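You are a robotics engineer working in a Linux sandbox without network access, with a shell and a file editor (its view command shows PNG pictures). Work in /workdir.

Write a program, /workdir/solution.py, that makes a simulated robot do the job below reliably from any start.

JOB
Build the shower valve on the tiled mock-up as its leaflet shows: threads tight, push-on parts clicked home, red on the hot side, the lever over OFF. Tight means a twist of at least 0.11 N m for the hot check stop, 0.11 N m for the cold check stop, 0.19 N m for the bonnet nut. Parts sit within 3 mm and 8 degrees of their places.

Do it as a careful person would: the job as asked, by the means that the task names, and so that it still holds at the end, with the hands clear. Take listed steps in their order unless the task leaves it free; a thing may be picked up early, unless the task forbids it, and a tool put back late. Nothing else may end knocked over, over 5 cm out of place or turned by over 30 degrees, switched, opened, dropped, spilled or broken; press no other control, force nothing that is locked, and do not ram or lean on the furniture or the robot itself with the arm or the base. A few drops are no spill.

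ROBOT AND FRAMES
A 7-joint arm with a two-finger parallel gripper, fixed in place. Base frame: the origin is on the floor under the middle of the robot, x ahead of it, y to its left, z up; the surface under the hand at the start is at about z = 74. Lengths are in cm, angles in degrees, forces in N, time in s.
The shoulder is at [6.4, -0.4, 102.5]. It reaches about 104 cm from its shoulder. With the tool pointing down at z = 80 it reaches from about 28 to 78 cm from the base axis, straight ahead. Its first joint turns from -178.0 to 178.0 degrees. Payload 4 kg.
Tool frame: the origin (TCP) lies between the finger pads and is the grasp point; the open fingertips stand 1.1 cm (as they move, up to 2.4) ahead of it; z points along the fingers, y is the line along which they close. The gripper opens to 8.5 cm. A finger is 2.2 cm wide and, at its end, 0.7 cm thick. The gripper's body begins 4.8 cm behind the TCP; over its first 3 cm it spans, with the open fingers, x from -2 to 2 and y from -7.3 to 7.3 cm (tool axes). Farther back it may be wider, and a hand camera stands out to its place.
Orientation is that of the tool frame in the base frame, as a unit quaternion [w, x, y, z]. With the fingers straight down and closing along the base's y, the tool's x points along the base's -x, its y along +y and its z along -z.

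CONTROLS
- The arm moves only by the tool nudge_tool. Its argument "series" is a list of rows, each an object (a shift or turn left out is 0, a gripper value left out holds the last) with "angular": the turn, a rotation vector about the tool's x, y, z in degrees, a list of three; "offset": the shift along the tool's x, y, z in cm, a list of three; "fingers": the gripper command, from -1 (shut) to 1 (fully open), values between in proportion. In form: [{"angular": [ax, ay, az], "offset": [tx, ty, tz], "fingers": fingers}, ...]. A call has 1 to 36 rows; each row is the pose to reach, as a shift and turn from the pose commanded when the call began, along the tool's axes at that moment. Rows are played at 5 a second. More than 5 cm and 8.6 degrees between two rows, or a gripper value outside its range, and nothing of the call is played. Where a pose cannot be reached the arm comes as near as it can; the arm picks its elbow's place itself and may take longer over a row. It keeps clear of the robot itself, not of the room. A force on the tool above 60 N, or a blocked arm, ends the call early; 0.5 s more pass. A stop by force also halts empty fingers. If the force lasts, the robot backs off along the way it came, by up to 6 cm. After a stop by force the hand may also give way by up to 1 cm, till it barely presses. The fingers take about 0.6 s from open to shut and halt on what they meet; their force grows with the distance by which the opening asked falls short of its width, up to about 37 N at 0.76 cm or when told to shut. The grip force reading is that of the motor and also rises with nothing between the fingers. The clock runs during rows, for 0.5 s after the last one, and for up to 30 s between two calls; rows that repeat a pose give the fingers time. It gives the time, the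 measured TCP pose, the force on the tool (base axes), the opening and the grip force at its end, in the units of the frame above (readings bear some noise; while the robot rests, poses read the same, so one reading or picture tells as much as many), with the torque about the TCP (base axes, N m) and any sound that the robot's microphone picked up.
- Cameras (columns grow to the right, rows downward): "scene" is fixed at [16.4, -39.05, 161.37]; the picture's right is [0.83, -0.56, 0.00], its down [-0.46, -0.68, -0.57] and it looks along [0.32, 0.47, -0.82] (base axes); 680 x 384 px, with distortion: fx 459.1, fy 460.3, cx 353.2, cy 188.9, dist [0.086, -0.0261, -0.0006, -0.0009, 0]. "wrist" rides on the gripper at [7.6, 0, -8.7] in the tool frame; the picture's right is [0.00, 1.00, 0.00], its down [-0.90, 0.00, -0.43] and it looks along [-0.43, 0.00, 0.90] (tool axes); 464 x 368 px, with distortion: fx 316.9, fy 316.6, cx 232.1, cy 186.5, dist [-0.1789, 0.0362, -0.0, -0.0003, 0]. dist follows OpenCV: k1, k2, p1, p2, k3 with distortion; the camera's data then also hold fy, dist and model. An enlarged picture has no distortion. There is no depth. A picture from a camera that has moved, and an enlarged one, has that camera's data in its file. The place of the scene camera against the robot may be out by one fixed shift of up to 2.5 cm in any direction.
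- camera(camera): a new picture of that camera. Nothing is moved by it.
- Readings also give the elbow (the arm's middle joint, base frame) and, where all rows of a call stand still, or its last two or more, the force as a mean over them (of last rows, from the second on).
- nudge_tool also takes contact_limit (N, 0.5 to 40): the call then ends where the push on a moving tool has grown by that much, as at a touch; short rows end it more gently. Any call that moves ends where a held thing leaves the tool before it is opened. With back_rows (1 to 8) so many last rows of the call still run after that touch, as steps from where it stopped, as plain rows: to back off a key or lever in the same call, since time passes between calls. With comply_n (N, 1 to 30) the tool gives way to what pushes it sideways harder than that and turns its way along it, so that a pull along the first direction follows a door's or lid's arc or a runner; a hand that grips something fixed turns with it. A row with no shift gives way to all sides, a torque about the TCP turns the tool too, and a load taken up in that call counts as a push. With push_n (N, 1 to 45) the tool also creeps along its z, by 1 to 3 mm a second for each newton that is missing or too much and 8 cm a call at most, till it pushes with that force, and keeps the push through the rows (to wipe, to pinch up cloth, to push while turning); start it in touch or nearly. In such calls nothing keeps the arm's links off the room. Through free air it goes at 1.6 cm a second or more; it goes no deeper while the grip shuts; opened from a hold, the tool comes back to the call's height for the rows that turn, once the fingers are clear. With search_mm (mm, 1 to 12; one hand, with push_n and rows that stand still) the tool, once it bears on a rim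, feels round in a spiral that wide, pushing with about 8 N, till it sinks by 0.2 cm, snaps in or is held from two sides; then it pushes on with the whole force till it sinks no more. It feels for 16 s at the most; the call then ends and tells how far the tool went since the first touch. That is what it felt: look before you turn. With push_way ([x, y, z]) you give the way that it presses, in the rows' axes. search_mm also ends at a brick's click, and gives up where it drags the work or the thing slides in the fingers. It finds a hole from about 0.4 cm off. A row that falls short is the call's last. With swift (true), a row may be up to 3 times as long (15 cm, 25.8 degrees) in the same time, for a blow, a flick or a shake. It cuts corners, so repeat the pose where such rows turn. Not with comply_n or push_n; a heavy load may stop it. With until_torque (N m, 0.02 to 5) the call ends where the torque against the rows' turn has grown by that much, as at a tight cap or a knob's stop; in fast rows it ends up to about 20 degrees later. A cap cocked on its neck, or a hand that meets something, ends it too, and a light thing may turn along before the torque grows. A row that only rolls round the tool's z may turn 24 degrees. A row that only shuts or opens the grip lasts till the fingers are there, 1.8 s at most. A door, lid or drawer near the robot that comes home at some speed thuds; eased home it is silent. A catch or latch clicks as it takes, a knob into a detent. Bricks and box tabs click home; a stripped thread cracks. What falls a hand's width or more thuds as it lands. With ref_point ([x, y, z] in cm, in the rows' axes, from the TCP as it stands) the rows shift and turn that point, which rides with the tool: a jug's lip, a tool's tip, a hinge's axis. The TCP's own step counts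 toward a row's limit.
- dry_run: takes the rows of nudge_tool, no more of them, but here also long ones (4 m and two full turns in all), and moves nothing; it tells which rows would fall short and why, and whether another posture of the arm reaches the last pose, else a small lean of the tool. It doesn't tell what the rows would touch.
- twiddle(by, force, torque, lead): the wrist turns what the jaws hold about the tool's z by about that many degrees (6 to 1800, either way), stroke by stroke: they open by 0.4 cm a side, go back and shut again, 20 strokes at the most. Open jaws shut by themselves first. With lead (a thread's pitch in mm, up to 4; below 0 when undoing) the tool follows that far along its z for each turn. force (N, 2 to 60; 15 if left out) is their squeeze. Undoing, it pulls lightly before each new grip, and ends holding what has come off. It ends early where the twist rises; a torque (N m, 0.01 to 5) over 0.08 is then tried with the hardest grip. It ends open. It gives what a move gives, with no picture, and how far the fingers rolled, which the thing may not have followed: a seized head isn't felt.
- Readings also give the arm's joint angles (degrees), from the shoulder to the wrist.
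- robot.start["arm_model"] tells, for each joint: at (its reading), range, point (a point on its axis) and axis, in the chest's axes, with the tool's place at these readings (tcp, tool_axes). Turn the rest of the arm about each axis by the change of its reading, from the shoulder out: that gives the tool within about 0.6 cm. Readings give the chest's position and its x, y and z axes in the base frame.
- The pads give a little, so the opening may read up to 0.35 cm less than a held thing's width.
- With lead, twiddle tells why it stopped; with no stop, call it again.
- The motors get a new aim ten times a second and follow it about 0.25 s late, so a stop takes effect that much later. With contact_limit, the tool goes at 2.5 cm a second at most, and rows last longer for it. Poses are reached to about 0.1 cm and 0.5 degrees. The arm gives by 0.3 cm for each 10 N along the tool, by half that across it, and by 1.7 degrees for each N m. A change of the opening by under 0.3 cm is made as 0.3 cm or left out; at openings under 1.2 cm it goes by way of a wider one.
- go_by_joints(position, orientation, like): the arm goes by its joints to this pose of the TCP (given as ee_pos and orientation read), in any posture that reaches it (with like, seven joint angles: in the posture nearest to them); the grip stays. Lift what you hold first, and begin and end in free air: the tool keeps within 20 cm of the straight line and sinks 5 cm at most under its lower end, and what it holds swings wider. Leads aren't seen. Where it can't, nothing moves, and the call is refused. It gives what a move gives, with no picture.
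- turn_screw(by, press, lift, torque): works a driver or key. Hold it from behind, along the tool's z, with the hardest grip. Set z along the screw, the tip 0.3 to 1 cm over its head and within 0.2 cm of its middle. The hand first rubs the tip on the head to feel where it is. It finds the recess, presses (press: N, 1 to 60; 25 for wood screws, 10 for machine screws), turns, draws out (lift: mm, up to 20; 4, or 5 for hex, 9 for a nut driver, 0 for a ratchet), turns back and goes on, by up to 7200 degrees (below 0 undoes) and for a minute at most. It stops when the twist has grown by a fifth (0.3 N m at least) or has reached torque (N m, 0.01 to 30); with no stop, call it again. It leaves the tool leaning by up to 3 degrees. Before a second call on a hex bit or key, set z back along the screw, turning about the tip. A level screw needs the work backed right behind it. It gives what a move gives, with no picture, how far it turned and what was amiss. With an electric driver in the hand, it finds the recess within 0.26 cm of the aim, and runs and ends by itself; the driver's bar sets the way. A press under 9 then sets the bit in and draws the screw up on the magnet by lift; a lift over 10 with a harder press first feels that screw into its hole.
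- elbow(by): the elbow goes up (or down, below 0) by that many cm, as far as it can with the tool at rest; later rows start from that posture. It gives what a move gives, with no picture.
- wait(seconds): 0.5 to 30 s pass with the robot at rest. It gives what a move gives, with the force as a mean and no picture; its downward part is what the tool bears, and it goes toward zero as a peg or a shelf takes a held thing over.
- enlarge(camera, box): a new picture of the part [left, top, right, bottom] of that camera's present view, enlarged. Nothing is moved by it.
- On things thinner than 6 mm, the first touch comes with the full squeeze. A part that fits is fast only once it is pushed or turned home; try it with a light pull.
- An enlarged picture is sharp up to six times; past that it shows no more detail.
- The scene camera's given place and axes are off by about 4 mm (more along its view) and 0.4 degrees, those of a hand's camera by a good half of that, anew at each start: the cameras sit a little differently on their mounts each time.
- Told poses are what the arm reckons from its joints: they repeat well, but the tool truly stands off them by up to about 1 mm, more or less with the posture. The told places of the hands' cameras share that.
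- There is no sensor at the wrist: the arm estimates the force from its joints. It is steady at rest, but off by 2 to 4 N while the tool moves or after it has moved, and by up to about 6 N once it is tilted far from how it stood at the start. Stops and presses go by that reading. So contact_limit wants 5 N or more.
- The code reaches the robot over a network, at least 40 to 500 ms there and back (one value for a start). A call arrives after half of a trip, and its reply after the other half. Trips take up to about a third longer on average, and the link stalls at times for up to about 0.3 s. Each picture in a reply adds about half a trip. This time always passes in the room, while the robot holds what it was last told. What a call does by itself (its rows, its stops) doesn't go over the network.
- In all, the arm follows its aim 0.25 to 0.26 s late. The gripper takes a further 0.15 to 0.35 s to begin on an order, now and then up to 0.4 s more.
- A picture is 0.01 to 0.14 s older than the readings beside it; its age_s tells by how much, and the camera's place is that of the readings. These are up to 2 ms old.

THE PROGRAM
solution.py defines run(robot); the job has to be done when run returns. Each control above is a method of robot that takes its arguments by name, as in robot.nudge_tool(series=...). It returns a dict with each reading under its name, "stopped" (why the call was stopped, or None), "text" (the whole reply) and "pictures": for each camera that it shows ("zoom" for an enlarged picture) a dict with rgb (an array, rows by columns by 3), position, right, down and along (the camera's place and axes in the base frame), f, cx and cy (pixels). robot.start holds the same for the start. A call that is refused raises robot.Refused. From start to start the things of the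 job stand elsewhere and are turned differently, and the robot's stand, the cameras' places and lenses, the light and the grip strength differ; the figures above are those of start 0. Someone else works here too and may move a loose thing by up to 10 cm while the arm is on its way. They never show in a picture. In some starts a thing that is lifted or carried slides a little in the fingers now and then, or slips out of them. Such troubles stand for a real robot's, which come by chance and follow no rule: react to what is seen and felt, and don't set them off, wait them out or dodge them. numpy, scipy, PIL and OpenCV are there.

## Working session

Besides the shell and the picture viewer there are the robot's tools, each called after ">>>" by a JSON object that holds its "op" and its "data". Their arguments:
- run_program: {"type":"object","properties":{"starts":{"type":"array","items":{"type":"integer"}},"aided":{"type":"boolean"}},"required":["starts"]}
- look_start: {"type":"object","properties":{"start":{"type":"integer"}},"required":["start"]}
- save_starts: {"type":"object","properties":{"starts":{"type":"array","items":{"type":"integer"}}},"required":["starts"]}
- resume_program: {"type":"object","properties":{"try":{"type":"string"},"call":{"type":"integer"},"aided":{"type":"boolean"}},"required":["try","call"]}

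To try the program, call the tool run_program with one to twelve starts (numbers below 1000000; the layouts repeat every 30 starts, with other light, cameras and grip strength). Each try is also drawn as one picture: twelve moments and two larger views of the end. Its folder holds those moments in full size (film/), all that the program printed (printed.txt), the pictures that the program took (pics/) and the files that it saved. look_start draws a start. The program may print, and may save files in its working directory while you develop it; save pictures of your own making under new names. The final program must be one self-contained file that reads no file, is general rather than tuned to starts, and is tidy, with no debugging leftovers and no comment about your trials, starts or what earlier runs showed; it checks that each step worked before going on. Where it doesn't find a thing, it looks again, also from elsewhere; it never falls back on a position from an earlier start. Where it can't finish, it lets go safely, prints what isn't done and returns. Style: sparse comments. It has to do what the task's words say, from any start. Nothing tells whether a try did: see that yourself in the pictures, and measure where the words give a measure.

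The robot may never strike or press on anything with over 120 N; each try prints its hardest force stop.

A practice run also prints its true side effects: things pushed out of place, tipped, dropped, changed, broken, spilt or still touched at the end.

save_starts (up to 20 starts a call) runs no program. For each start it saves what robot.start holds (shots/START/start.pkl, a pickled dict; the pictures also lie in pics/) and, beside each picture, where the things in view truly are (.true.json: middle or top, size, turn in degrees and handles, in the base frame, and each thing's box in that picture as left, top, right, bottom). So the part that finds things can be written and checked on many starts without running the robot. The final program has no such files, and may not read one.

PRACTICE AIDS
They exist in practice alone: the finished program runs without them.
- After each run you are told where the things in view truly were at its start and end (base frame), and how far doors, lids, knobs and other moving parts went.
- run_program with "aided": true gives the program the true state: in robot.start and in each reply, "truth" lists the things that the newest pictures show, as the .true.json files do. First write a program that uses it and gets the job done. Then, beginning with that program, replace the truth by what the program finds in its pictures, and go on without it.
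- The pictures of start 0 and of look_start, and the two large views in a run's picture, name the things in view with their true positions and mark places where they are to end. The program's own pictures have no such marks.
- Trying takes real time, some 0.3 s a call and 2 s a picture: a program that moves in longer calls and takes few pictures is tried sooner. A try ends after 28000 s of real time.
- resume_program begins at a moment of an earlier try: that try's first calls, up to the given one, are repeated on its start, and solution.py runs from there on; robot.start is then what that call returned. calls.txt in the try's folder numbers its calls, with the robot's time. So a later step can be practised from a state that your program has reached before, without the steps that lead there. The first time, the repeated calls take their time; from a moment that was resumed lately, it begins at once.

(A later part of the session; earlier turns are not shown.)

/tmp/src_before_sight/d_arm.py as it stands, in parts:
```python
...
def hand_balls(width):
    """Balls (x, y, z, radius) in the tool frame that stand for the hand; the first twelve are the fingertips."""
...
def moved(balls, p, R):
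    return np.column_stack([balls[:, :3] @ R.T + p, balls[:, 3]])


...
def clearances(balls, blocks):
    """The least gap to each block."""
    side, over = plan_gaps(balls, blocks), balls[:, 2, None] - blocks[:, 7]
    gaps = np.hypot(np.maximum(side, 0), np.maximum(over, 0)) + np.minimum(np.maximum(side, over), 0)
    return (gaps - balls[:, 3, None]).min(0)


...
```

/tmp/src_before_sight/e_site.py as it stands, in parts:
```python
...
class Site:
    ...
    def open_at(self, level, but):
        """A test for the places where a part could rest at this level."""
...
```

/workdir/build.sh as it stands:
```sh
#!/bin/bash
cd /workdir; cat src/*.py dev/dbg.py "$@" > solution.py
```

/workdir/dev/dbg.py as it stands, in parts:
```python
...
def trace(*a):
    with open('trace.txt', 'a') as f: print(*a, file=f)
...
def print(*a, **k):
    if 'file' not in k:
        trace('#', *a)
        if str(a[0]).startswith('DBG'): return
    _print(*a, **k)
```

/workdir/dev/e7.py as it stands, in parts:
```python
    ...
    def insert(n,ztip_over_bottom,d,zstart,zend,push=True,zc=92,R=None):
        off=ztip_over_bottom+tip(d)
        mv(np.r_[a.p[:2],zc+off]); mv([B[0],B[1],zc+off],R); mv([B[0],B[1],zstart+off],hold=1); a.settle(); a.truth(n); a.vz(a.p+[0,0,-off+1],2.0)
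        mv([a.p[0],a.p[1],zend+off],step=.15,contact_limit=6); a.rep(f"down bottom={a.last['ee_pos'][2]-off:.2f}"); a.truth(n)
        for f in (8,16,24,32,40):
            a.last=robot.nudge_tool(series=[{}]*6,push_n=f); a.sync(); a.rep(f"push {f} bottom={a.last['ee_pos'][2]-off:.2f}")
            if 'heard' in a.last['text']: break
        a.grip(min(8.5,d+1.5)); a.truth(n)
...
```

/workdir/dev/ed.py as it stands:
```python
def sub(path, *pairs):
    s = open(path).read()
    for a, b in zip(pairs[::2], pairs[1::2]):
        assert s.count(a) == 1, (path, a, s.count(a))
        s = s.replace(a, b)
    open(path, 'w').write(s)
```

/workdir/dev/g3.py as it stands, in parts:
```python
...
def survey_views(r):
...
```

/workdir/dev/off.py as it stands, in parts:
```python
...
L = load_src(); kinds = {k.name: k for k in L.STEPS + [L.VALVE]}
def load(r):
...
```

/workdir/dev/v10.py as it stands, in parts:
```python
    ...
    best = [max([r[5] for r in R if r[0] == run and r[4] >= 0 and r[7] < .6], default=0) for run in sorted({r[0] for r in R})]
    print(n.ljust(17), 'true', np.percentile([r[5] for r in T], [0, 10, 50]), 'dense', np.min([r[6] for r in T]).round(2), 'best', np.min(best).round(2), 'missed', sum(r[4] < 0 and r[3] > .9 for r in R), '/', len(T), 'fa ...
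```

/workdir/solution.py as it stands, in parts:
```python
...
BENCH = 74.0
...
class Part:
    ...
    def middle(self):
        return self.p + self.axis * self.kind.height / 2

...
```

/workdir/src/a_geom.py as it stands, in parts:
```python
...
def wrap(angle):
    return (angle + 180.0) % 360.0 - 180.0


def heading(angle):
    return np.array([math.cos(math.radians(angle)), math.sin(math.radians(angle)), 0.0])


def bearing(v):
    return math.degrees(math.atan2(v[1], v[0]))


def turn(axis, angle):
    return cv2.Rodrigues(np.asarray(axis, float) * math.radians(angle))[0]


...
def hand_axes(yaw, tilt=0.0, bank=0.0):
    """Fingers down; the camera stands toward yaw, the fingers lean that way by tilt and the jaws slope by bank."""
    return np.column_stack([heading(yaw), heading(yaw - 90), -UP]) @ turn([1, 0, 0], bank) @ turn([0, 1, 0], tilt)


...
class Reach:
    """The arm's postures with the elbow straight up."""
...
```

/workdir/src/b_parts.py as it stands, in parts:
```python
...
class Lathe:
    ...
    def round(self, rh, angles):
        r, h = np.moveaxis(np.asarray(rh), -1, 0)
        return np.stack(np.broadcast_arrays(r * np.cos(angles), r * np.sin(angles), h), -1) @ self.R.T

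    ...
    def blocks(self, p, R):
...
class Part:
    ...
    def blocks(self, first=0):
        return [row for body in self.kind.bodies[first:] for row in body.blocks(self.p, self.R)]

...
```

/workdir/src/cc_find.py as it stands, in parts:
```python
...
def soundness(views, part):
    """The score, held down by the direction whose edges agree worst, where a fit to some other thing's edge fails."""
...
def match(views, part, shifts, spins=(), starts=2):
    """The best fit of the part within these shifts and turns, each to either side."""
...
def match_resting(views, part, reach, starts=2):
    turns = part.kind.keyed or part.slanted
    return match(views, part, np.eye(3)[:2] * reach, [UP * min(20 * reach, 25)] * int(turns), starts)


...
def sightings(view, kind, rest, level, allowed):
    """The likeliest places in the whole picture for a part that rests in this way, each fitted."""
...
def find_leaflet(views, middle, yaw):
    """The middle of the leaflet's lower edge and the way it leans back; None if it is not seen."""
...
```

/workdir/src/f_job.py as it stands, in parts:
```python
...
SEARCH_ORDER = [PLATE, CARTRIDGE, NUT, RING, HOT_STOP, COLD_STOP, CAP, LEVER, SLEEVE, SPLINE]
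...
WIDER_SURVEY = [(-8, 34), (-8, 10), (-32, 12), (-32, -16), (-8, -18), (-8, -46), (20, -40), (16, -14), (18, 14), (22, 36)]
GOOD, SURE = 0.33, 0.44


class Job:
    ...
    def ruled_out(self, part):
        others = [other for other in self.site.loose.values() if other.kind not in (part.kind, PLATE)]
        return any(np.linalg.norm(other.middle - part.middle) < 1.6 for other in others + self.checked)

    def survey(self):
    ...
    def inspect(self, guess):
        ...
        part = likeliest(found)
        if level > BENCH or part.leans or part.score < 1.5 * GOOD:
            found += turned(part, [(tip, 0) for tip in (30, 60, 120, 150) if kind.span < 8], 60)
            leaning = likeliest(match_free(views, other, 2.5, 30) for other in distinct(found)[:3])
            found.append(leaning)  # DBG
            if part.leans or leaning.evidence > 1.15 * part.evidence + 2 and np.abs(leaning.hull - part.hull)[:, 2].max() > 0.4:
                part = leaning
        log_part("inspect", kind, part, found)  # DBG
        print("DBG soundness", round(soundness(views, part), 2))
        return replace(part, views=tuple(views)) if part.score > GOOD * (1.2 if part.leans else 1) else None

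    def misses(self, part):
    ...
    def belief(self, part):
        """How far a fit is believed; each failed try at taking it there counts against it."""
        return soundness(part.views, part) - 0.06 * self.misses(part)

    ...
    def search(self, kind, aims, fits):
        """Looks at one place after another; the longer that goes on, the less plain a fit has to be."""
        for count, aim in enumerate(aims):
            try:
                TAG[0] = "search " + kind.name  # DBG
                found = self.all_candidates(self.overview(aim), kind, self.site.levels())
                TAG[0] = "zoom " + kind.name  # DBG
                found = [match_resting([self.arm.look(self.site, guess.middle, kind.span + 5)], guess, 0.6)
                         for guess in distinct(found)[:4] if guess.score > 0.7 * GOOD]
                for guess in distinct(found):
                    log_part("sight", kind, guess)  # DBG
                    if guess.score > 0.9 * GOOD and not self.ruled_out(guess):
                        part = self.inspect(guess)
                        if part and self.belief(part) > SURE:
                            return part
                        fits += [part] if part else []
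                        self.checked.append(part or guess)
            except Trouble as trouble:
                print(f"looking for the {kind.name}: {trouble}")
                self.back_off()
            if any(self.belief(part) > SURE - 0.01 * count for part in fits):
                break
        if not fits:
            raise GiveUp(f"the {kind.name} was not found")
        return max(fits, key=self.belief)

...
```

View /workdir/pics/m.png

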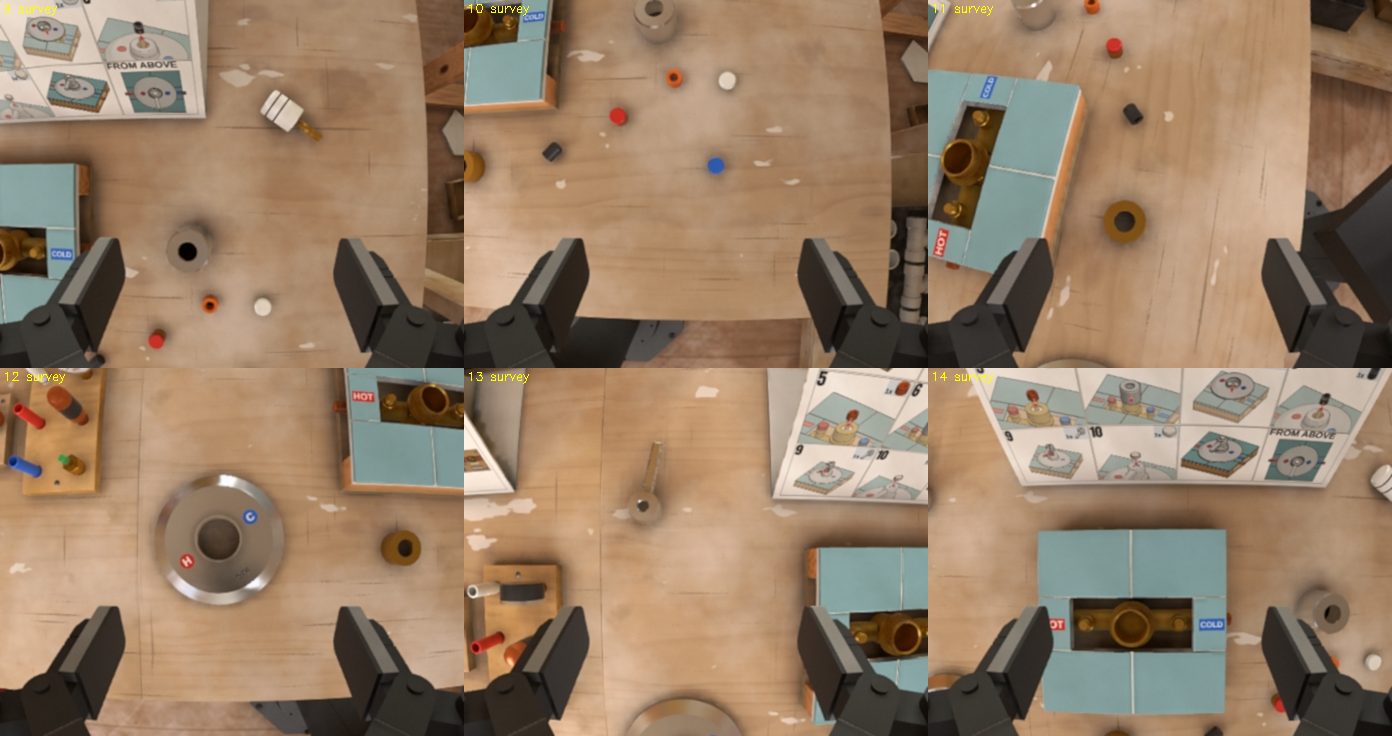

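```bash
cd /workdir && cat > dev/h7.py <<'EOF'
from g3 import *
for r in sys.argv[1:]:
    site, views, truth = survey_views(r); site.leaflet = L.find_leaflet(views, site.middle, site.yaw); k = L.LEVER
    site.loose = {kk: p for kk, p in truth.items() if L.SEARCH_ORDER.index(kk) < L.SEARCH_ORDER.index(k)}
    T, Fa = [], []
    for v in views:
        for p in L.sightings(v, k, k.rests[0], 74., site.open_at(74., k)):
            if any(np.linalg.norm(o.middle - p.middle) < 1.6 for o in site.loose.values() if o.kind is not L.PLATE): continue
            (T if np.linalg.norm(p.middle - truth[k].middle) < 1 else Fa).append((round(p.score, 2), round(float(L.soundness([v], p)), 2) if hasattr(L, 'soundness') else 0, round(L.wrap(L.bearing(p.R[:, 0]) - L.bearing(truth[k].R[:, 0])))))
    print(r, 'at truth', round(max(L.match_resting([v], truth[k], .3).score for v in views), 2), T, 'F', sorted(Fa)[-3:], flush=True)
EOF
(python3 dev/h7.py 023_start18 023_start0 023_start1 023_start16 023_start17 023_start19 023_start10 023_start7 023_start8 > /tmp/n1.txt & python3 dev/h7.py 021_start2 021_start3 021_start4 021_start5 021_start6 021_start9 022_start11 022_start12 022_start13 022_start14 022_start15 > /tmp/n2.txt; wait); grep -hv DBG /tmp/n1.txt /tmp/n2.txt; SRC=/tmp/src_before_sight python3 dev/h7.py 023_start18 | grep -v DBG
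```

```text
023_start18 at truth 0.39 [(0.32, 0.25, 119)] F [(0.3, 0.24, -39), (0.3, 0.25, -99), (0.35, 0.32, 107)]
023_start0 at truth 0.52 [(0.52, 0.43, 0), (0.48, 0.39, -1)] F [(0.29, 0.27, 139), (0.31, 0.19, 2), (0.33, 0.3, 148)]
023_start1 at truth 0.51 [(0.51, 0.46, 2)] F [(0.26, 0.21, 10), (0.27, 0.2, 109), (0.29, 0.25, -138)]
023_start16 at truth 0.66 [(0.42, 0.3, -121), (0.43, 0.32, -11), (0.65, 0.53, 0)] F [(0.27, 0.22, 136), (0.32, 0.25, -104), (0.41, 0.28, 62)]
023_start17 at truth 0.66 [(0.62, 0.57, -1), (0.66, 0.57, -1), (0.42, 0.32, 51)] F [(0.32, 0.18, -85), (0.35, 0.28, -160), (0.36, 0.33, -89)]
023_start19 at truth 0.73 [(0.28, 0.21, 75), (0.72, 0.63, 0), (0.43, 0.34, -161)] F [(0.31, 0.28, 60), (0.32, 0.26, -127), (0.41, 0.28, -177)]
023_start10 at truth 0.55 [(0.55, 0.44, 0)] F [(0.3, 0.24, 125), (0.33, 0.3, 17), (0.41, 0.27, -19)]
023_start7 at truth 0.6 [(0.26, 0.19, 134), (0.49, 0.39, 0), (0.6, 0.54, -1)] F [(0.29, 0.18, -100), (0.3, 0.26, 0), (0.43, 0.36, 151)]
023_start8 at truth 0.6 [(0.6, 0.52, 0), (0.6, 0.51, 1)] F [(0.28, 0.18, -66), (0.28, 0.22, 159), (0.34, 0.21, -98)]
021_start2 at truth 0.6 [(0.6, 0.56, 1), (0.44, 0.33, -146)] F [(0.27, 0.12, 69), (0.28, 0.22, -104), (0.31, 0.25, 34)]
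021_start3 at truth 0.63 [(0.28, 0.21, 157), (0.48, 0.41, 0), (0.63, 0.54, 2)] F [(0.17, 0.06, -12), (0.21, 0.18, -5), (0.3, 0.25, -130)]
021_start4 at truth 0.5 [(0.5, 0.46, 1), (0.42, 0.39, 2)] F [(0.24, 0.14, 82), (0.27, 0.13, -33), (0.27, 0.18, 76)]
021_start5 at truth 0.76 [(0.76, 0.66, 0), (0.43, 0.27, -75)] F [(0.25, 0.22, -84), (0.27, 0.11, 10), (0.3, 0.27, -44)]
021_start6 at truth 0.57 [(0.36, 0.27, 74), (0.57, 0.43, -1)] F [(0.24, 0.11, -120), (0.28, 0.25, -146), (0.36, 0.21, -10)]
021_start9 at truth 0.54 [(0.53, 0.46, 0)] F [(0.33, 0.24, -155), (0.33, 0.28, -65), (0.33, 0.29, -146)]
022_start11 at truth 0.51 [(0.43, 0.42, -1)] F [(0.3, 0.28, -130), (0.33, 0.23, -179), (0.39, 0.3, -112)]
022_start12 at truth 0.59 [(0.43, 0.35, -2), (0.6, 0.52, 0)] F [(0.27, 0.17, -158), (0.28, 0.25, 34), (0.32, 0.27, 131)]
022_start13 at truth 0.64 [(0.62, 0.55, 0), (0.41, 0.3, 122)] F [(0.3, 0.25, -89), (0.32, 0.29, -33), (0.34, 0.3, -89)]
022_start14 at truth 0.6 [(0.59, 0.57, 2), (0.42, 0.35, 0)] F [(0.22, 0.18, -134), (0.28, 0.17, 50), (0.38, 0.28, -74)]
022_start15 at truth 0.63 [(0.62, 0.55, 0), (0.55, 0.51, 0)] F [(0.33, 0.25, -101), (0.33, 0.26, -91), (0.41, 0.29, -1)]
023_start18 at truth 0.39 [(0.32, 0.25, 119)] F [(0.26, 0.18, -58), (0.3, 0.26, 103), (0.35, 0.32, 107)]
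```

```bash
cd /workdir && for f in runs/*/trace.txt runs/*/printed.txt; do awk -v f=$f '/==/{k=$0} /push/&&/DBG|^push/&&(k~/ring|sleeve|plate/){ if ($0 ~ /push (3|4|5)[0-9]/) print f, k, $0}' $f; done 2>/dev/null | cut -c1-200 | head -20; ls runs | cut -d_ -f1 | uniq -c | tr '\n' ' '; grep -E "==|push|foot|touch" runs/023_start1/trace.txt | grep "^#" | cut -c1-120
```

```text
runs/016_start0/trace.txt # DBG == scald limit ring 571.9 # DBG push 35 2.67 
runs/016_start0/trace.txt # DBG == scald limit ring 571.9 # DBG push 45 2.67 
runs/016_start0/trace.txt # DBG == chrome sleeve 625.3 # DBG push 35 -0.2 
runs/016_start0/trace.txt # DBG == chrome sleeve 625.3 # DBG push 45 -0.23 
runs/016_start0/trace.txt # DBG == trim plate 733.1 # DBG push 35 -0.19 
runs/016_start0/trace.txt # DBG == trim plate 733.1 # DBG push 45 -0.27 
      1 002       1 003       1 004       1 005       1 006       1 007       1 008       1 009       1 010       2 011       8 012       2 013       2 014       4 015       4 016       2 017       1 018       4 019       1 020       8 021       6 022       9 023 # DBG == hot check stop 56.8
# DBG touch -0.61
# DBG == cold check stop 220.8
# DBG touch -0.63
# DBG == mixer cartridge 365.7
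# DBG touch -0.56
# DBG push 15 [59.94, -1.92, 86.08] [-2.0, -0.5, 14.7] 
# DBG push 25 [59.88, -1.89, 85.4] [-1.7, -0.2, 16.5] 
# DBG push 35 [59.94, -1.88, 84.87] [-4.8, -0.8, 34.4] heard: snap
# DBG foot -1.82
# DBG == bonnet nut 440.5
# DBG touch 0.36
# DBG == scald limit ring 606.6
# DBG touch 2.69
# DBG push 10 [59.92, -1.98, 86.48] [1.6, -2.5, 9.3] 
# DBG push 20 [59.91, -1.99, 86.47] [-1.0, -1.9, 20.3] 
# DBG foot 2.67
# DBG == chrome sleeve 667.0
# DBG touch -0.22
# DBG push 10 [59.99, -1.91, 86.88] [1.0, -0.1, 9.6] 
# DBG push 20 [59.97, -1.92, 86.87] [-0.9, -0.8, 20.6] 
# DBG foot -0.25
# DBG == trim plate 750.8
# DBG touch -0.07
# DBG push 10 [59.99, -2.02, 83.29] [-0.8, -0.7, 9.6] 
# DBG push 20 [59.98, -2.07, 83.37] [-3.4, -0.3, 21.3] 
# DBG foot -0.03
# DBG == handle spline 817.5
# DBG touch 5.2
# DBG push 15 [60.0, -1.98, 89.56] [-2.1, -1.2, 15.4] 
# DBG push 25 [60.01, -1.98, 89.55] [-3.9, -1.5, 24.6] 
# DBG push 35 [59.95, -2.0, 89.45] [-3.0, -0.7, 35.6] heard: snap
# DBG foot 5.06
# DBG == lever 873.4
# DBG touch 5.13
# DBG push 15 [59.96, -1.97, 90.91] [-2.5, -1.7, 15.3] 
# DBG push 25 [59.88, -2.0, 90.79] [-1.5, -2.2, 24.1] heard: snap
# DBG foot 4.99
# DBG == index cap 945.5
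# DBG touch 8.15
# DBG push 15 [59.96, -1.97, 91.79] [-0.8, -1.4, 15.4] 
# DBG push 25 [59.92, -1.98, 91.67] [-2.2, -0.7, 23.5] heard: snap
# DBG foot 7.98
```

View /workdir/runs/023_start1/film.png

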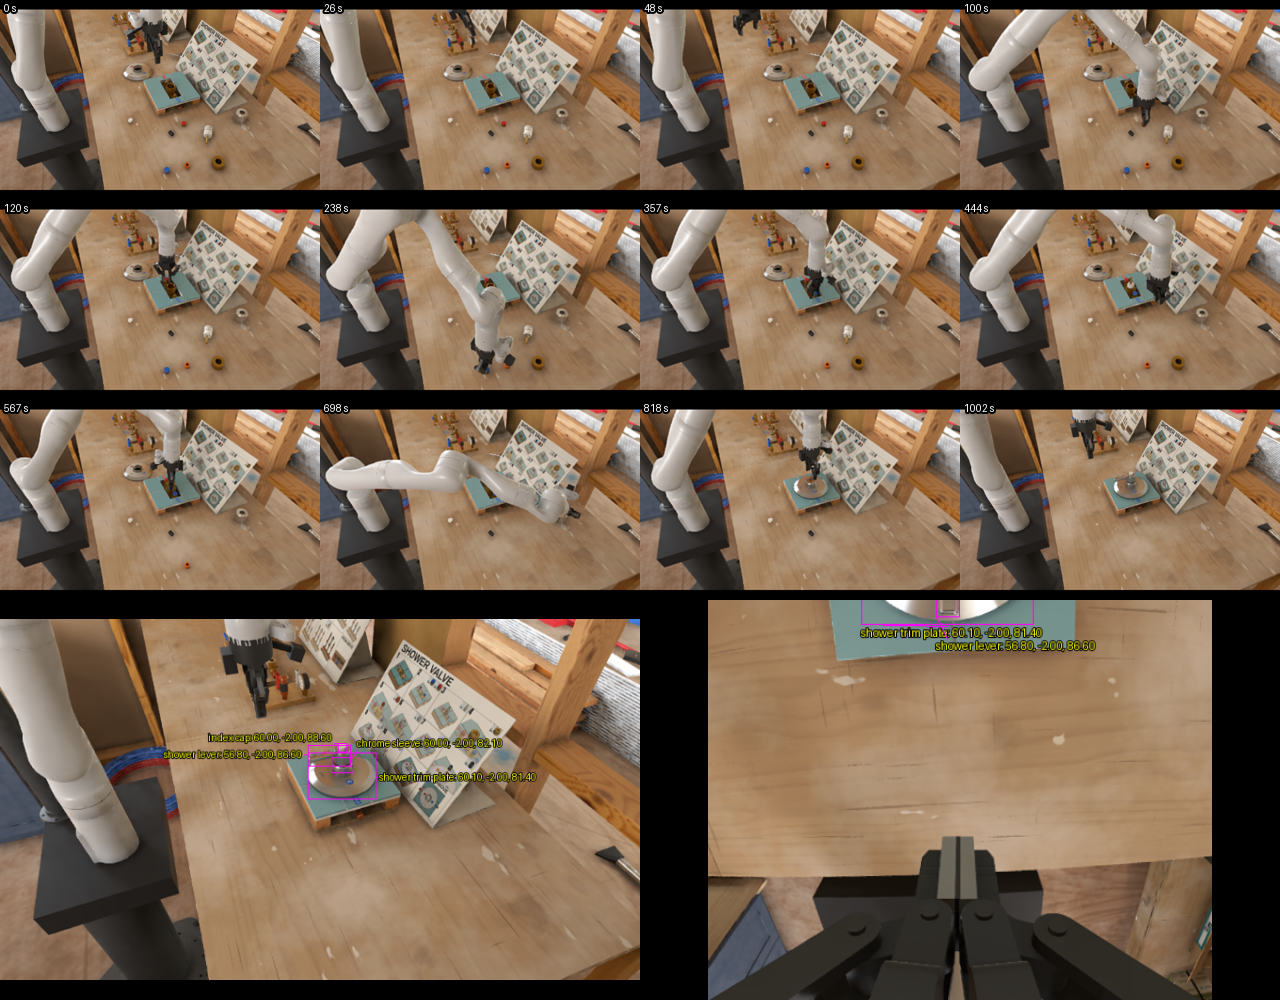

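```bash
cd /workdir && cat > dev/k1.py <<'EOF'
from off import *
import re
for r in sys.argv[1:]:
    views, F = load(r); s = int(r.split('start')[1]) % 30; site = views[min(20, len(views) - 1)].site
    reach = L.Reach(pickle.load(open(f'shots/{s}/start.pkl', 'rb'))); site.loose = {}; blocks = site.blocks(); worst = [(99,)] * 3
    for line in open(f'runs/{r}/trace.txt'):
        m = re.match(r' +([\d.]+) .*?\[([-\d., ]+)\] \[([-\d., ]+)\] F .* j \[([-\d, ]+)\]', line)
        if not m: continue
        p, a, q = (np.array(eval(m[i])) for i in (2, 3, 4)); R = L.hand_axes(*a)
        elbow = reach.shoulder + reach.upper * (L.turn(L.heading(q[0] + 90), q[1]) @ L.UP); wrist = p - R[:, 2] * reach.hand
        balls = np.column_stack([np.linspace(elbow, wrist, 8), np.full(8, 4.8)])
        g = L.clearances(balls, blocks); h = L.clearances(L.moved(L.hand_balls(8.5)[-9:], p, R), blocks)
        worst[0] = min(worst[0], (round(g.min(), 1), int(g.argmin()), m[1])); worst[1] = min(worst[1], (round(h[:20].min(), 1), m[1]))
    print(r, 'forearm', worst[0], 'wrist to leaflet', worst[1])
EOF
python3 dev/k1.py $(cd runs; ls -d 021* 022* 023*) | sed 's/np.float64//g'
```

```text
021_start2 forearm ((16.9), 21, '853.0') wrist to leaflet ((3.9), '642.5')
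021_start3 forearm ((8.5), 24, '392.8') wrist to leaflet ((3.7), '815.8')
021_start4 forearm ((5.2), 22, '1002.3') wrist to leaflet ((3.4), '1020.6')
021_start5 forearm ((5.2), 22, '861.4') wrist to leaflet ((10.3), '396.9')
021_start6 forearm ((13.2), 24, '626.6') wrist to leaflet ((8.7), '700.0')
021_start7 forearm ((15.9), 24, '85.2') wrist to leaflet ((3.4), '255.5')
021_start8 forearm ((13.1), 24, '263.2') wrist to leaflet ((16.7), '428.5')
021_start9 forearm ((7.5), 24, '818.5') wrist to leaflet ((2.5), '107.2')
022_start10 forearm ((4.0), 22, '150.8') wrist to leaflet ((8.2), '345.1')
022_start11 forearm ((9.6), 22, '2039.9') wrist to leaflet ((3.6), '2915.8')
022_start12 forearm ((1.0), 24, '389.7') wrist to leaflet ((1.0), '974.8')
022_start13 forearm ((8.9), 24, '658.2') wrist to leaflet ((1.8), '562.0')
022_start14 forearm ((4.2), 24, '293.7') wrist to leaflet ((2.0), '758.2')
022_start15 forearm ((4.9), 20, '703.4') wrist to leaflet ((5.7), '1474.3')
023_start0 forearm ((4.2), 24, '405.3') wrist to leaflet ((4.7), '1051.8')
023_start1 forearm ((11.6), 23, '905.1') wrist to leaflet ((1.7), '904.1')
023_start10 forearm ((8.1), 24, '521.6') wrist to leaflet ((4.3), '753.7')
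023_start16 forearm ((14.6), 20, '416.8') wrist to leaflet ((1.7), '620.5')
023_start17 forearm ((21.2), 22, '531.0') wrist to leaflet ((9.8), '116.6')
023_start18 forearm ((3.2), 24, '788.7') wrist to leaflet ((10.7), '1278.9')
023_start19 forearm ((6.0), 20, '399.7') wrist to leaflet ((4.5), '461.7')
023_start7 forearm ((3.3), 24, '421.2') wrist to leaflet ((3.8), '248.1')
023_start8 forearm ((13.0), 24, '264.2') wrist to leaflet ((5.0), '857.6')
```

```bash
cd /workdir && grep -n "fingers met" -B12 -A22 runs/023_start10/trace.txt | cut -c1-210
```

```text
166-  420.1 nudge 12  [32.28, -9.2, 80.03] [82.6, -24.9, 16.7] F [-0.8, 0.4, -0.4] w 8.51 j [-14, 40, -25, 122, 44, 55, 41] 
167-  421.2 elbow 0 {'by': 30} [32.26, -9.23, 80.03] [82.4, -25.1, 16.7] F [-0.9, 1.1, 0.2] w 8.51 j [-10, 38, -19, 122, 41, 53, 44] ['out of reach, approached as far as the arm can: row 1']
168-  424.3 nudge 12  [37.73, -9.78, 81.29] [178.8, -1.1, 39.6] F [-2.5, -2.4, 0.0] w 8.51 j [-4, 42, -29, 128, 69, 62, 97] 
169-  425.9 elbow 0 {'by': 30} [37.75, -9.76, 81.26] [178.6, -1.1, 39.6] F [-1.8, -1.3, 0.5] w 8.51 j [8, 39, -13, 128, 64, 52, 102] ['out of reach, approached as far as the arm can: row 1']
170-  429.1 nudge 13  [44.52, -1.88, 81.6] [-77.4, 40.3, 21.8] F [-1.5, -2.0, 1.8] w 8.51 j [18, 42, -19, 134, 90, 57, 156] 
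171-  430.8 nudge 1  [44.51, -1.91, 81.6] [-77.5, 40.4, 21.9] F [-1.5, -2.0, 1.8] w 1.56 j [17, 42, -19, 134, 90, 57, 156] 
172-  view 25 hover mixer cartridge
173-* hover mixer cartridge 0.72/74.5 at [46.71 -0.71 75.75] tip 90 yaw -77 others [(14,0.58,0,-60),(12,0.54,0,-90)] | true ([46.7, -0.6, 75.7], -78.0, 90)
174-  432.9 nudge 2  [44.51, -1.91, 81.6] [-77.5, 40.4, 21.9] F [-1.4, -2.0, 1.8] w 1.56 j [17, 42, -19, 134, 90, 57, 156] 
175-  435.8 nudge 10 {'contact_limit': 7} [46.08, -1.59, 77.9] [-77.5, 40.3, 21.8] F [-2.0, -1.4, 1.9] w 1.56 j [18, 49, -17, 131, 95, 57, 152] ["stopped in row 10: the force on the tool changed by as much as w
176-  437.1 nudge 2 {'contact_limit': 7} [46.13, -1.63, 77.74] [-77.5, 40.5, 22.3] F [-1.1, -0.8, 1.8] w 1.56 j [18, 49, -17, 131, 96, 58, 151] ["stopped in row 2: the force on the tool changed by as much as wa
177-  438.4 nudge 2 {'contact_limit': 7} [46.19, -1.65, 77.62] [-77.2, 40.0, 21.9] F [-2.0, -0.4, 0.8] w 1.56 j [18, 49, -17, 131, 96, 57, 151] ["stopped in row 2: the force on the tool changed by as much as wa
178:# mixer cartridge: the fingers met something on their way down
179-  439.9 nudge 4  [46.05, -1.54, 81.58] [-77.3, 39.9, 21.9] F [-1.6, 0.3, -0.5] w 1.56 j [17, 42, -18, 132, 90, 56, 159] 
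180-  443.3 nudge 12  [44.77, -3.96, 82.38] [182.8, -13.7, 38.9] F [-3.1, -1.6, 0.1] w 1.56 j [15, 38, -14, 127, 75, 52, 93] 
181-  446.4 nudge 12  [43.67, -4.2, 82.71] [97.7, -33.7, -3.3] F [-1.1, 0.2, 0.8] w 1.56 j [17, 34, -5, 122, 56, 45, 28] 
182-  449.5 nudge 12  [44.08, -2.54, 83.46] [7.9, -1.3, -23.9] F [-1.7, -0.1, -0.2] w 1.56 j [21, 31, 8, 117, 31, 40, -31] 
183-  452.8 nudge 13  [46.5, 0.27, 85.07] [-80.1, 12.1, 0.0] F [-0.7, -2.0, 1.2] w 1.56 j [27, 29, 24, 113, 1, 39, -86] 
184-  453.7 elbow 0 {'by': 30} [46.5, 0.29, 85.07] [-80.1, 12.1, 0.0] F [-0.7, -2.0, 1.1] w 1.56 j [27, 29, 24, 113, 1, 39, -86] ['out of reach, approached as far as the arm can: row 1']
185-  455.4 nudge 1  [46.5, 0.29, 85.07] [-80.1, 12.1, 0.0] F [-0.8, -2.0, 1.2] w 8.51 j [27, 29, 24, 113, 1, 39, -86] 
186-  view 26 inspect mixer cartridge
187-* first mixer cartridge 0.76/31.1 at [47.01 -0.24 75.75] tip 90 yaw -78 others [(-2,0.18,0,90),(-4,0.14,1,0),(-4,0.08,1,0)] | true ([47.0, -0.2, 75.7], 11.0, 90)
188-  458.0 nudge 4  [47.44, -2.83, 84.68] [-80.0, -9.9, -0.2] F [0.9, -0.6, -0.8] w 8.51 j [-5, 32, 9, 106, -19, 48, -54] 
189-  view 27 inspect mixer cartridge
190-* inspect mixer cartridge 0.70/52.6 at [46.98 -0.23 75.75] tip 90 yaw -78 others [] | true ([47.0, -0.2, 75.7], 11.0, 90)
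191-# DBG soundness 0.64
192-  470.9 nudge 10  [44.82, 0.65, 81.42] [-15.2, -3.8, 14.1] F [0.6, 0.2, -1.1] w 8.51 j [-22, 34, -16, 115, -10, 35, 2] 
193-  472.0 nudge 1  [44.84, 0.64, 81.43] [-15.2, -3.8, 14.1] F [0.6, 0.3, -1.1] w 6.21 j [-22, 34, -16, 115, -10, 35, 2] 
194-  view 28 hover mixer cartridge
195-* hover mixer cartridge 0.70/73.2 at [46.98 -0.21 75.75] tip 90 yaw -78 others [(21,0.71,0,-90),(21,0.7,0,-90)] | true ([47.0, -0.2, 75.7], 11.0, 90)
196-  474.1 nudge 2  [44.84, 0.64, 81.43] [-15.2, -3.8, 14.1] F [0.5, 0.3, -1.1] w 6.21 j [-22, 34, -16, 114, -10, 35, 2] 
197-  475.1 nudge 2  [44.94, 0.71, 81.54] [-15.4, -4.5, 13.8] F [0.8, 0.9, -0.5] w 6.21 j [-21, 34, -15, 114, -10, 36, 2] 
198-  476.2 nudge 2  [44.92, 0.56, 81.41] [-14.7, -3.8, 14.1] F [0.4, 0.3, -0.5] w 6.21 j [-22, 34, -16, 114, -10, 36, 3] 
199-  478.9 nudge 10 {'contact_limit': 7} [45.2, 1.77, 76.89] [-14.6, -3.9, 14.1] F [2.4, 0.7, 0.9] w 6.21 j [-20, 40, -15, 116, -10, 28, 2] 
200-  479.9 nudge 2  [45.22, 1.74, 76.92] [-14.7, -3.8, 14.1] F [2.4, 0.7, 1.0] w 6.21 j [-20, 40, -15, 116, -10, 28, 2] 
```

```bash
cd /workdir && python3 - <<'EOF'
import sys; sys.path.insert(0,'dev')
from ed import sub
sub('src/f_job.py', 'GOOD, SURE = 0.33, 0.44\n', 'GOOD = 0.33  # the score of a fit\nFAINT, SURE = 0.27, 0.44  # its soundness\n',
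'''        return any(np.linalg.norm(other.middle - part.middle) < 1.6 for other in others + self.checked)
''', '''        return any(np.linalg.norm(other.middle - part.middle) < np.clip(0.7 * (other.kind.radius + part.kind.radius), 1.6, 2.5)
                   for other in others + self.checked)
''',
'''        return replace(part, views=tuple(views)) if part.score > GOOD * (1.2 if part.leans else 1) else None
''', '''        if part.score > GOOD * (1.2 if part.leans else 1) and part.middle[2] > BENCH + 0.3 and soundness(views, part) > FAINT:
            return replace(part, views=tuple(views))
        return None
''')
EOF
sed -i 's/^DROP_KINDS, SEED = .*/DROP_KINDS, SEED = STEPS, 5/' dev/drop.py && ./build.sh dev/drop.py && python3 -m py_compile solution.py
```

```text
(no output)
```

```bash
cd /workdir && python3 - <<'EOF'
import sys; sys.path.insert(0,'dev')
from ed import sub
sub('src/f_job.py', 'FAINT, SURE = 0.27, 0.44', 'FAINT, SURE = 0.2, 0.44',
'''        if part.score > GOOD * (1.2 if part.leans else 1) and part.middle[2] > BENCH + 0.3 and soundness(views, part) > FAINT:
            return replace(part, views=tuple(views))
        return None
''', '''        plain = part.score > GOOD * (1.2 if part.leans else 1) and part.middle[2] > BENCH + 0.3
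        return replace(part, views=tuple(views)) if plain else None
''',
'''        if not fits:
            raise GiveUp''', '''        if not any(self.belief(part) > FAINT for part in fits):
            raise GiveUp''')
EOF
./build.sh dev/drop.py && python3 -m py_compile solution.py
```

```text
(no output)
```

>>> {"op": "run_program", "data": {"starts": [30,33,35,41,43,46,48], "aided": true}}

```text
start 30: the program ran to its end; ended at 2406 s after 1114 calls; force stops 0; side effects: sv cold on the floor; picture: runs/024_start30/film.png
truly, at the start (base frame, cm): scald limit ring middle [65.2, -5.6, 74.8], turned 154.0 degrees; chrome sleeve middle [36.8, -20.5, 76.5], turned 81.0 degrees; shower trim plate middle [42.2, 24.6, 75.6], turned 90.0 degrees; hot check stop middle [35.2, -13.2, 75.0], turned 112.0 degrees; cold check stop middle [44.5, 4.1, 75.0], turned -56.0 degrees; mixer cartridge middle [64.1, -17.9, 75.7], turned -116.0 degrees; bonnet nut middle [56.7, -8.6, 75.3], turned 31.0 degrees; handle spline middle [59.8, -26.3, 74.9], turned 137.0 degrees; shower lever middle [71.3, 30.3, 75.8], turned 8.0 degrees; index cap middle [78.6, -19.4, 74.7], turned 144.0 degrees
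truly, at the end (base frame, cm): 
hot check stop: forced drop
cold check stop: forced drop
cold check stop: the hand cannot take it where it lies
FAILED the cold check stop was not found
mixer cartridge: forced drop
bonnet nut: it is not where it was
bonnet nut: forced drop
scald limit ring: forced drop
chrome sleeve: forced drop
trim plate: forced drop
FAILED the trim plate was not found
handle spline: forced drop
lever: forced drop
index cap: forced drop
FAILED the index cap would not go in
Stopped: the index cap would not go in. Not done: index cap.

start 33: the program ran to its end; ended at 2532 s after 992 calls; force stops 0; side effects: none; picture: runs/024_start33/film.png
truly, at the start (base frame, cm): scald limit ring middle [26.7, -35.9, 74.8], turned 121.0 degrees; chrome sleeve middle [8.5, -57.2, 76.5], turned 59.0 degrees; shower trim plate middle [49.5, -20.7, 75.6], turned -39.0 degrees; hot check stop middle [23.2, -67.5, 75.0], turned 13.0 degrees; cold check stop middle [35.1, -64.2, 75.0], turned 131.0 degrees; mixer cartridge middle [30.8, -79.8, 75.7], turned -171.0 degrees; bonnet nut middle [21.1, -60.4, 75.3], turned -91.0 degrees; shower lever middle [64.0, -33.7, 75.8], turned 120.0 degrees; index cap middle [27.6, -40.9, 74.7], turned -145.0 degrees
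truly, at the end (base frame, cm): chrome sleeve middle [44.5, -47.4, 82.1], turned 50.0 degrees; shower trim plate middle [44.5, -47.4, 81.4], turned -135.0 degrees; handle spline middle [44.6, -47.4, 86.0], turned 85.0 degrees; shower lever middle [55.7, -21.8, 75.8], turned 85.0 degrees; index cap middle [27.6, -40.9, 74.7], turned -145.0 degrees
hot check stop: forced drop
cold check stop: forced drop
cold check stop: the fingers met something on their way down
mixer cartridge: it is not where it was
mixer cartridge: forced drop
bonnet nut: forced drop
scald limit ring: forced drop
chrome sleeve: forced drop
trim plate: the part slipped out of the fingers
trim plate: forced drop
handle spline: forced drop
lever: forced drop
FAILED the lever would not go in
Stopped: the lever would not go in. Not done: lever, index cap.

start 35: the program ran to its end; ended at 2596 s after 1126 calls; force stops 0; side effects: none; picture: runs/024_start35/film.png
truly, at the start (base frame, cm): scald limit ring middle [52.1, -20.7, 74.8], turned -89.0 degrees; chrome sleeve middle [45.4, -11.4, 76.5], turned -36.0 degrees; shower trim plate middle [46.3, 18.8, 75.6], turned 108.0 degrees; hot check stop middle [60.2, -20.6, 75.0], turned -118.0 degrees; cold check stop middle [56.2, -38.7, 75.0], turned -16.0 degrees; mixer cartridge middle [82.1, -19.7, 75.7], turned -105.0 degrees; bonnet nut middle [71.1, -19.0, 75.3], turned -153.0 degrees; handle spline middle [83.6, -31.9, 74.9], turned -146.0 degrees; shower lever middle [72.3, 19.5, 75.8], turned -166.0 degrees; index cap middle [53.1, -33.4, 74.7], turned -99.0 degrees; shower valve leaflet middle [91.3, 11.2, 87.3], turned -88.0 degrees
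truly, at the end (base frame, cm): 
hot check stop: forced drop
cold check stop: forced drop
mixer cartridge: forced drop
bonnet nut: forced drop
scald limit ring: forced drop
chrome sleeve: forced drop
trim plate: forced drop
handle spline: forced drop
lever: it is not where it was
lever: the part slipped out of the fingers
lever: forced drop
index cap: forced drop
FAILED the index cap would not go in
Stopped: the index cap would not go in. Not done: index cap.

start 41: the program ran to its end; ended at 3346 s after 1566 calls; force stops 0; side effects: none; picture: runs/024_start41/film.png
truly, at the start (base frame, cm): scald limit ring middle [55.6, -31.0, 74.8], turned 58.0 degrees; chrome sleeve middle [73.5, -46.4, 76.5], turned 46.0 degrees; shower trim plate middle [46.1, 17.7, 75.6], turned -177.0 degrees; hot check stop middle [56.9, -51.1, 75.0], turned 3.0 degrees; cold check stop middle [41.7, -16.9, 75.0], turned -151.0 degrees; mixer cartridge middle [74.9, -3.4, 75.7], turned 75.0 degrees; bonnet nut middle [49.3, -33.3, 75.3], turned -174.0 degrees; handle spline middle [67.3, -29.3, 74.9], turned 97.0 degrees; shower lever middle [87.0, 20.9, 75.8], turned 100.0 degrees; index cap middle [55.2, -23.3, 74.7], turned -18.0 degrees; air fill nipple middle [52.0, 39.2, 77.4], turned -90.0 degrees; hammer arrestor middle [59.0, 39.2, 78.9], turned -90.0 degrees; blue riser pipe middle [52.0, 45.8, 77.6], turned -90.0 degrees; red riser pipe middle [59.0, 45.8, 77.6], turned -90.0 degrees; test gauge middle [66.0, 39.2, 78.6], turned -90.0 degrees; white riser pipe middle [66.0, 45.8, 77.6], turned -90.0 degrees
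truly, at the end (base frame, cm): scald limit ring middle [54.9, -33.4, 74.8], turned 39.0 degrees; chrome sleeve middle [60.0, -7.0, 82.1], turned 93.0 degrees; shower trim plate middle [60.0, -7.0, 81.4], turned -90.0 degrees; hot check stop middle [56.9, -30.2, 75.0], turned -5.0 degrees; mixer cartridge middle [60.0, -7.0, 82.2], turned 145.0 degrees; bonnet nut middle [60.0, -7.0, 81.5], turned -83.0 degrees; handle spline middle [93.7, -33.9, 74.9], turned -7.0 degrees; shower lever middle [87.0, 20.9, 75.8], turned 100.0 degrees; index cap middle [55.2, -23.3, 74.7], turned -18.0 degrees
hot check stop: forced drop
FAILED the hot check stop was not found
cold check stop: forced drop
mixer cartridge: forced drop
mixer cartridge: stopped in row 2: the arm was blocked; the commanded pose is now the measured one
bonnet nut: forced drop
scald limit ring: the fingers met something on their way down
scald limit ring: the fingers met something on their way down
scald limit ring: the fingers met something on their way down
scald limit ring: the fingers met something on their way down
scald limit ring: the fingers met something on their way down
scald limit ring: the fingers met something on their way down
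scald limit ring: the fingers met something on their way down
scald limit ring: the fingers met something on their way down
scald limit ring: the fingers met something on their way down
scald limit ring: the fingers met something on their way down
FAILED the scald limit ring was not found
chrome sleeve: forced drop
trim plate: forced drop
handle spline: the hand cannot take it where it lies
handle spline: the hand cannot take it where it lies
handle spline: the hand cannot take it where it lies
handle spline: the hand cannot take it where it lies
handle spline: the hand cannot take it where it lies
handle spline: the hand cannot take it where it lies
FAILED the handle spline was not found
Stopped: the handle spline was not found. Not done: handle spline, lever, index cap.

start 43: the program ran to its end; ended at 1817 s after 891 calls; force stops 0; side effects: none; picture: runs/024_start43/film.png
truly, at the start (base frame, cm): scald limit ring middle [54.2, -22.9, 74.8], turned -26.0 degrees; chrome sleeve middle [53.0, -36.1, 76.5], turned -63.0 degrees; shower trim plate middle [50.2, 24.8, 75.6], turned -78.0 degrees; hot check stop middle [67.6, 11.3, 75.0], turned -75.0 degrees; cold check stop middle [49.2, -16.8, 75.0], turned 80.0 degrees; mixer cartridge middle [73.7, -26.5, 75.7], turned 52.0 degrees; bonnet nut middle [74.4, -9.2, 75.3], turned 12.0 degrees; handle spline middle [48.5, -27.3, 74.9], turned -28.0 degrees; shower lever middle [69.4, 29.2, 75.8], turned 179.0 degrees; index cap middle [78.4, -36.1, 74.7], turned -35.0 degrees
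truly, at the end (base frame, cm): chrome sleeve middle [60.1, -2.0, 82.1], turned -92.0 degrees; shower trim plate middle [60.2, -2.0, 81.4], turned -91.0 degrees; shower lever middle [56.8, -2.0, 86.6], turned -90.0 degrees; index cap middle [60.0, -2.0, 88.6], turned 35.0 degrees
hot check stop: forced drop
cold check stop: forced drop
mixer cartridge: forced drop
bonnet nut: forced drop
bonnet nut: it is not where it was
scald limit ring: forced drop
chrome sleeve: forced drop
trim plate: forced drop
trim plate: the part slipped out of the fingers
handle spline: forced drop
handle spline: the fingers met something on their way down
handle spline: the fingers met something on their way down
handle spline: the fingers met something on their way down
lever: forced drop
index cap: forced drop
The valve is built.

start 46: the program ran to its end; ended at 2176 s after 1034 calls; force stops 0; side effects: none; picture: runs/024_start46/film.png
truly, at the start (base frame, cm): scald limit ring middle [74.7, 7.1, 74.8], turned -5.0 degrees; chrome sleeve middle [74.1, 30.0, 76.5], turned 78.0 degrees; shower trim plate middle [46.6, 55.7, 75.6], turned -94.0 degrees; hot check stop middle [44.8, 26.2, 75.0], turned -56.0 degrees; cold check stop middle [54.7, 14.3, 75.0], turned -10.0 degrees; mixer cartridge middle [70.2, -10.3, 75.7], turned -25.0 degrees; bonnet nut middle [35.1, 9.5, 75.3], turned 122.0 degrees; handle spline middle [62.1, 9.1, 74.9], turned 73.0 degrees; shower lever middle [63.8, 51.8, 75.8], turned 132.0 degrees; index cap middle [55.9, -0.1, 74.7], turned 29.0 degrees
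truly, at the end (base frame, cm): 
hot check stop: forced drop
hot check stop: the part slipped out of the fingers
cold check stop: forced drop
mixer cartridge: forced drop
bonnet nut: forced drop
scald limit ring: forced drop
chrome sleeve: forced drop
trim plate: forced drop
handle spline: forced drop
lever: forced drop
index cap: forced drop
FAILED the index cap would not go in
Stopped: the index cap would not go in. Not done: index cap.

start 48: the program ran to its end; ended at 1765 s after 757 calls; force stops 0; side effects: none; picture: runs/024_start48/film.png
truly, at the start (base frame, cm): scald limit ring middle [23.7, -57.9, 74.8], turned 108.0 degrees; chrome sleeve middle [31.0, -61.8, 76.5], turned 174.0 degrees; shower trim plate middle [55.0, -11.9, 75.6], turned -100.0 degrees; hot check stop middle [25.2, -49.1, 75.0], turned 63.0 degrees; cold check stop middle [11.6, -53.5, 75.0], turned -15.0 degrees; mixer cartridge middle [33.2, -82.8, 75.7], turned -171.0 degrees; bonnet nut middle [36.7, -28.4, 75.3], turned 149.0 degrees; handle spline middle [28.5, -39.4, 74.9], turned 88.0 degrees; shower lever middle [84.1, -35.3, 75.8], turned 33.0 degrees; index cap middle [18.5, -62.6, 74.7], turned -93.0 degrees
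truly, at the end (base frame, cm): chrome sleeve middle [48.1, -43.9, 82.1], turned -4.0 degrees; shower trim plate middle [48.1, -44.0, 81.4], turned -135.0 degrees; shower lever middle [45.8, -41.5, 86.6], turned -135.0 degrees; index cap middle [48.1, -43.9, 88.6], turned 172.0 degrees
hot check stop: it is not where it was
hot check stop: forced drop
hot check stop: the part slipped out of the fingers
cold check stop: forced drop
mixer cartridge: forced drop
bonnet nut: forced drop
scald limit ring: forced drop
chrome sleeve: forced drop
trim plate: forced drop
handle spline: forced drop
lever: forced drop
index cap: forced drop
The valve is built.
```

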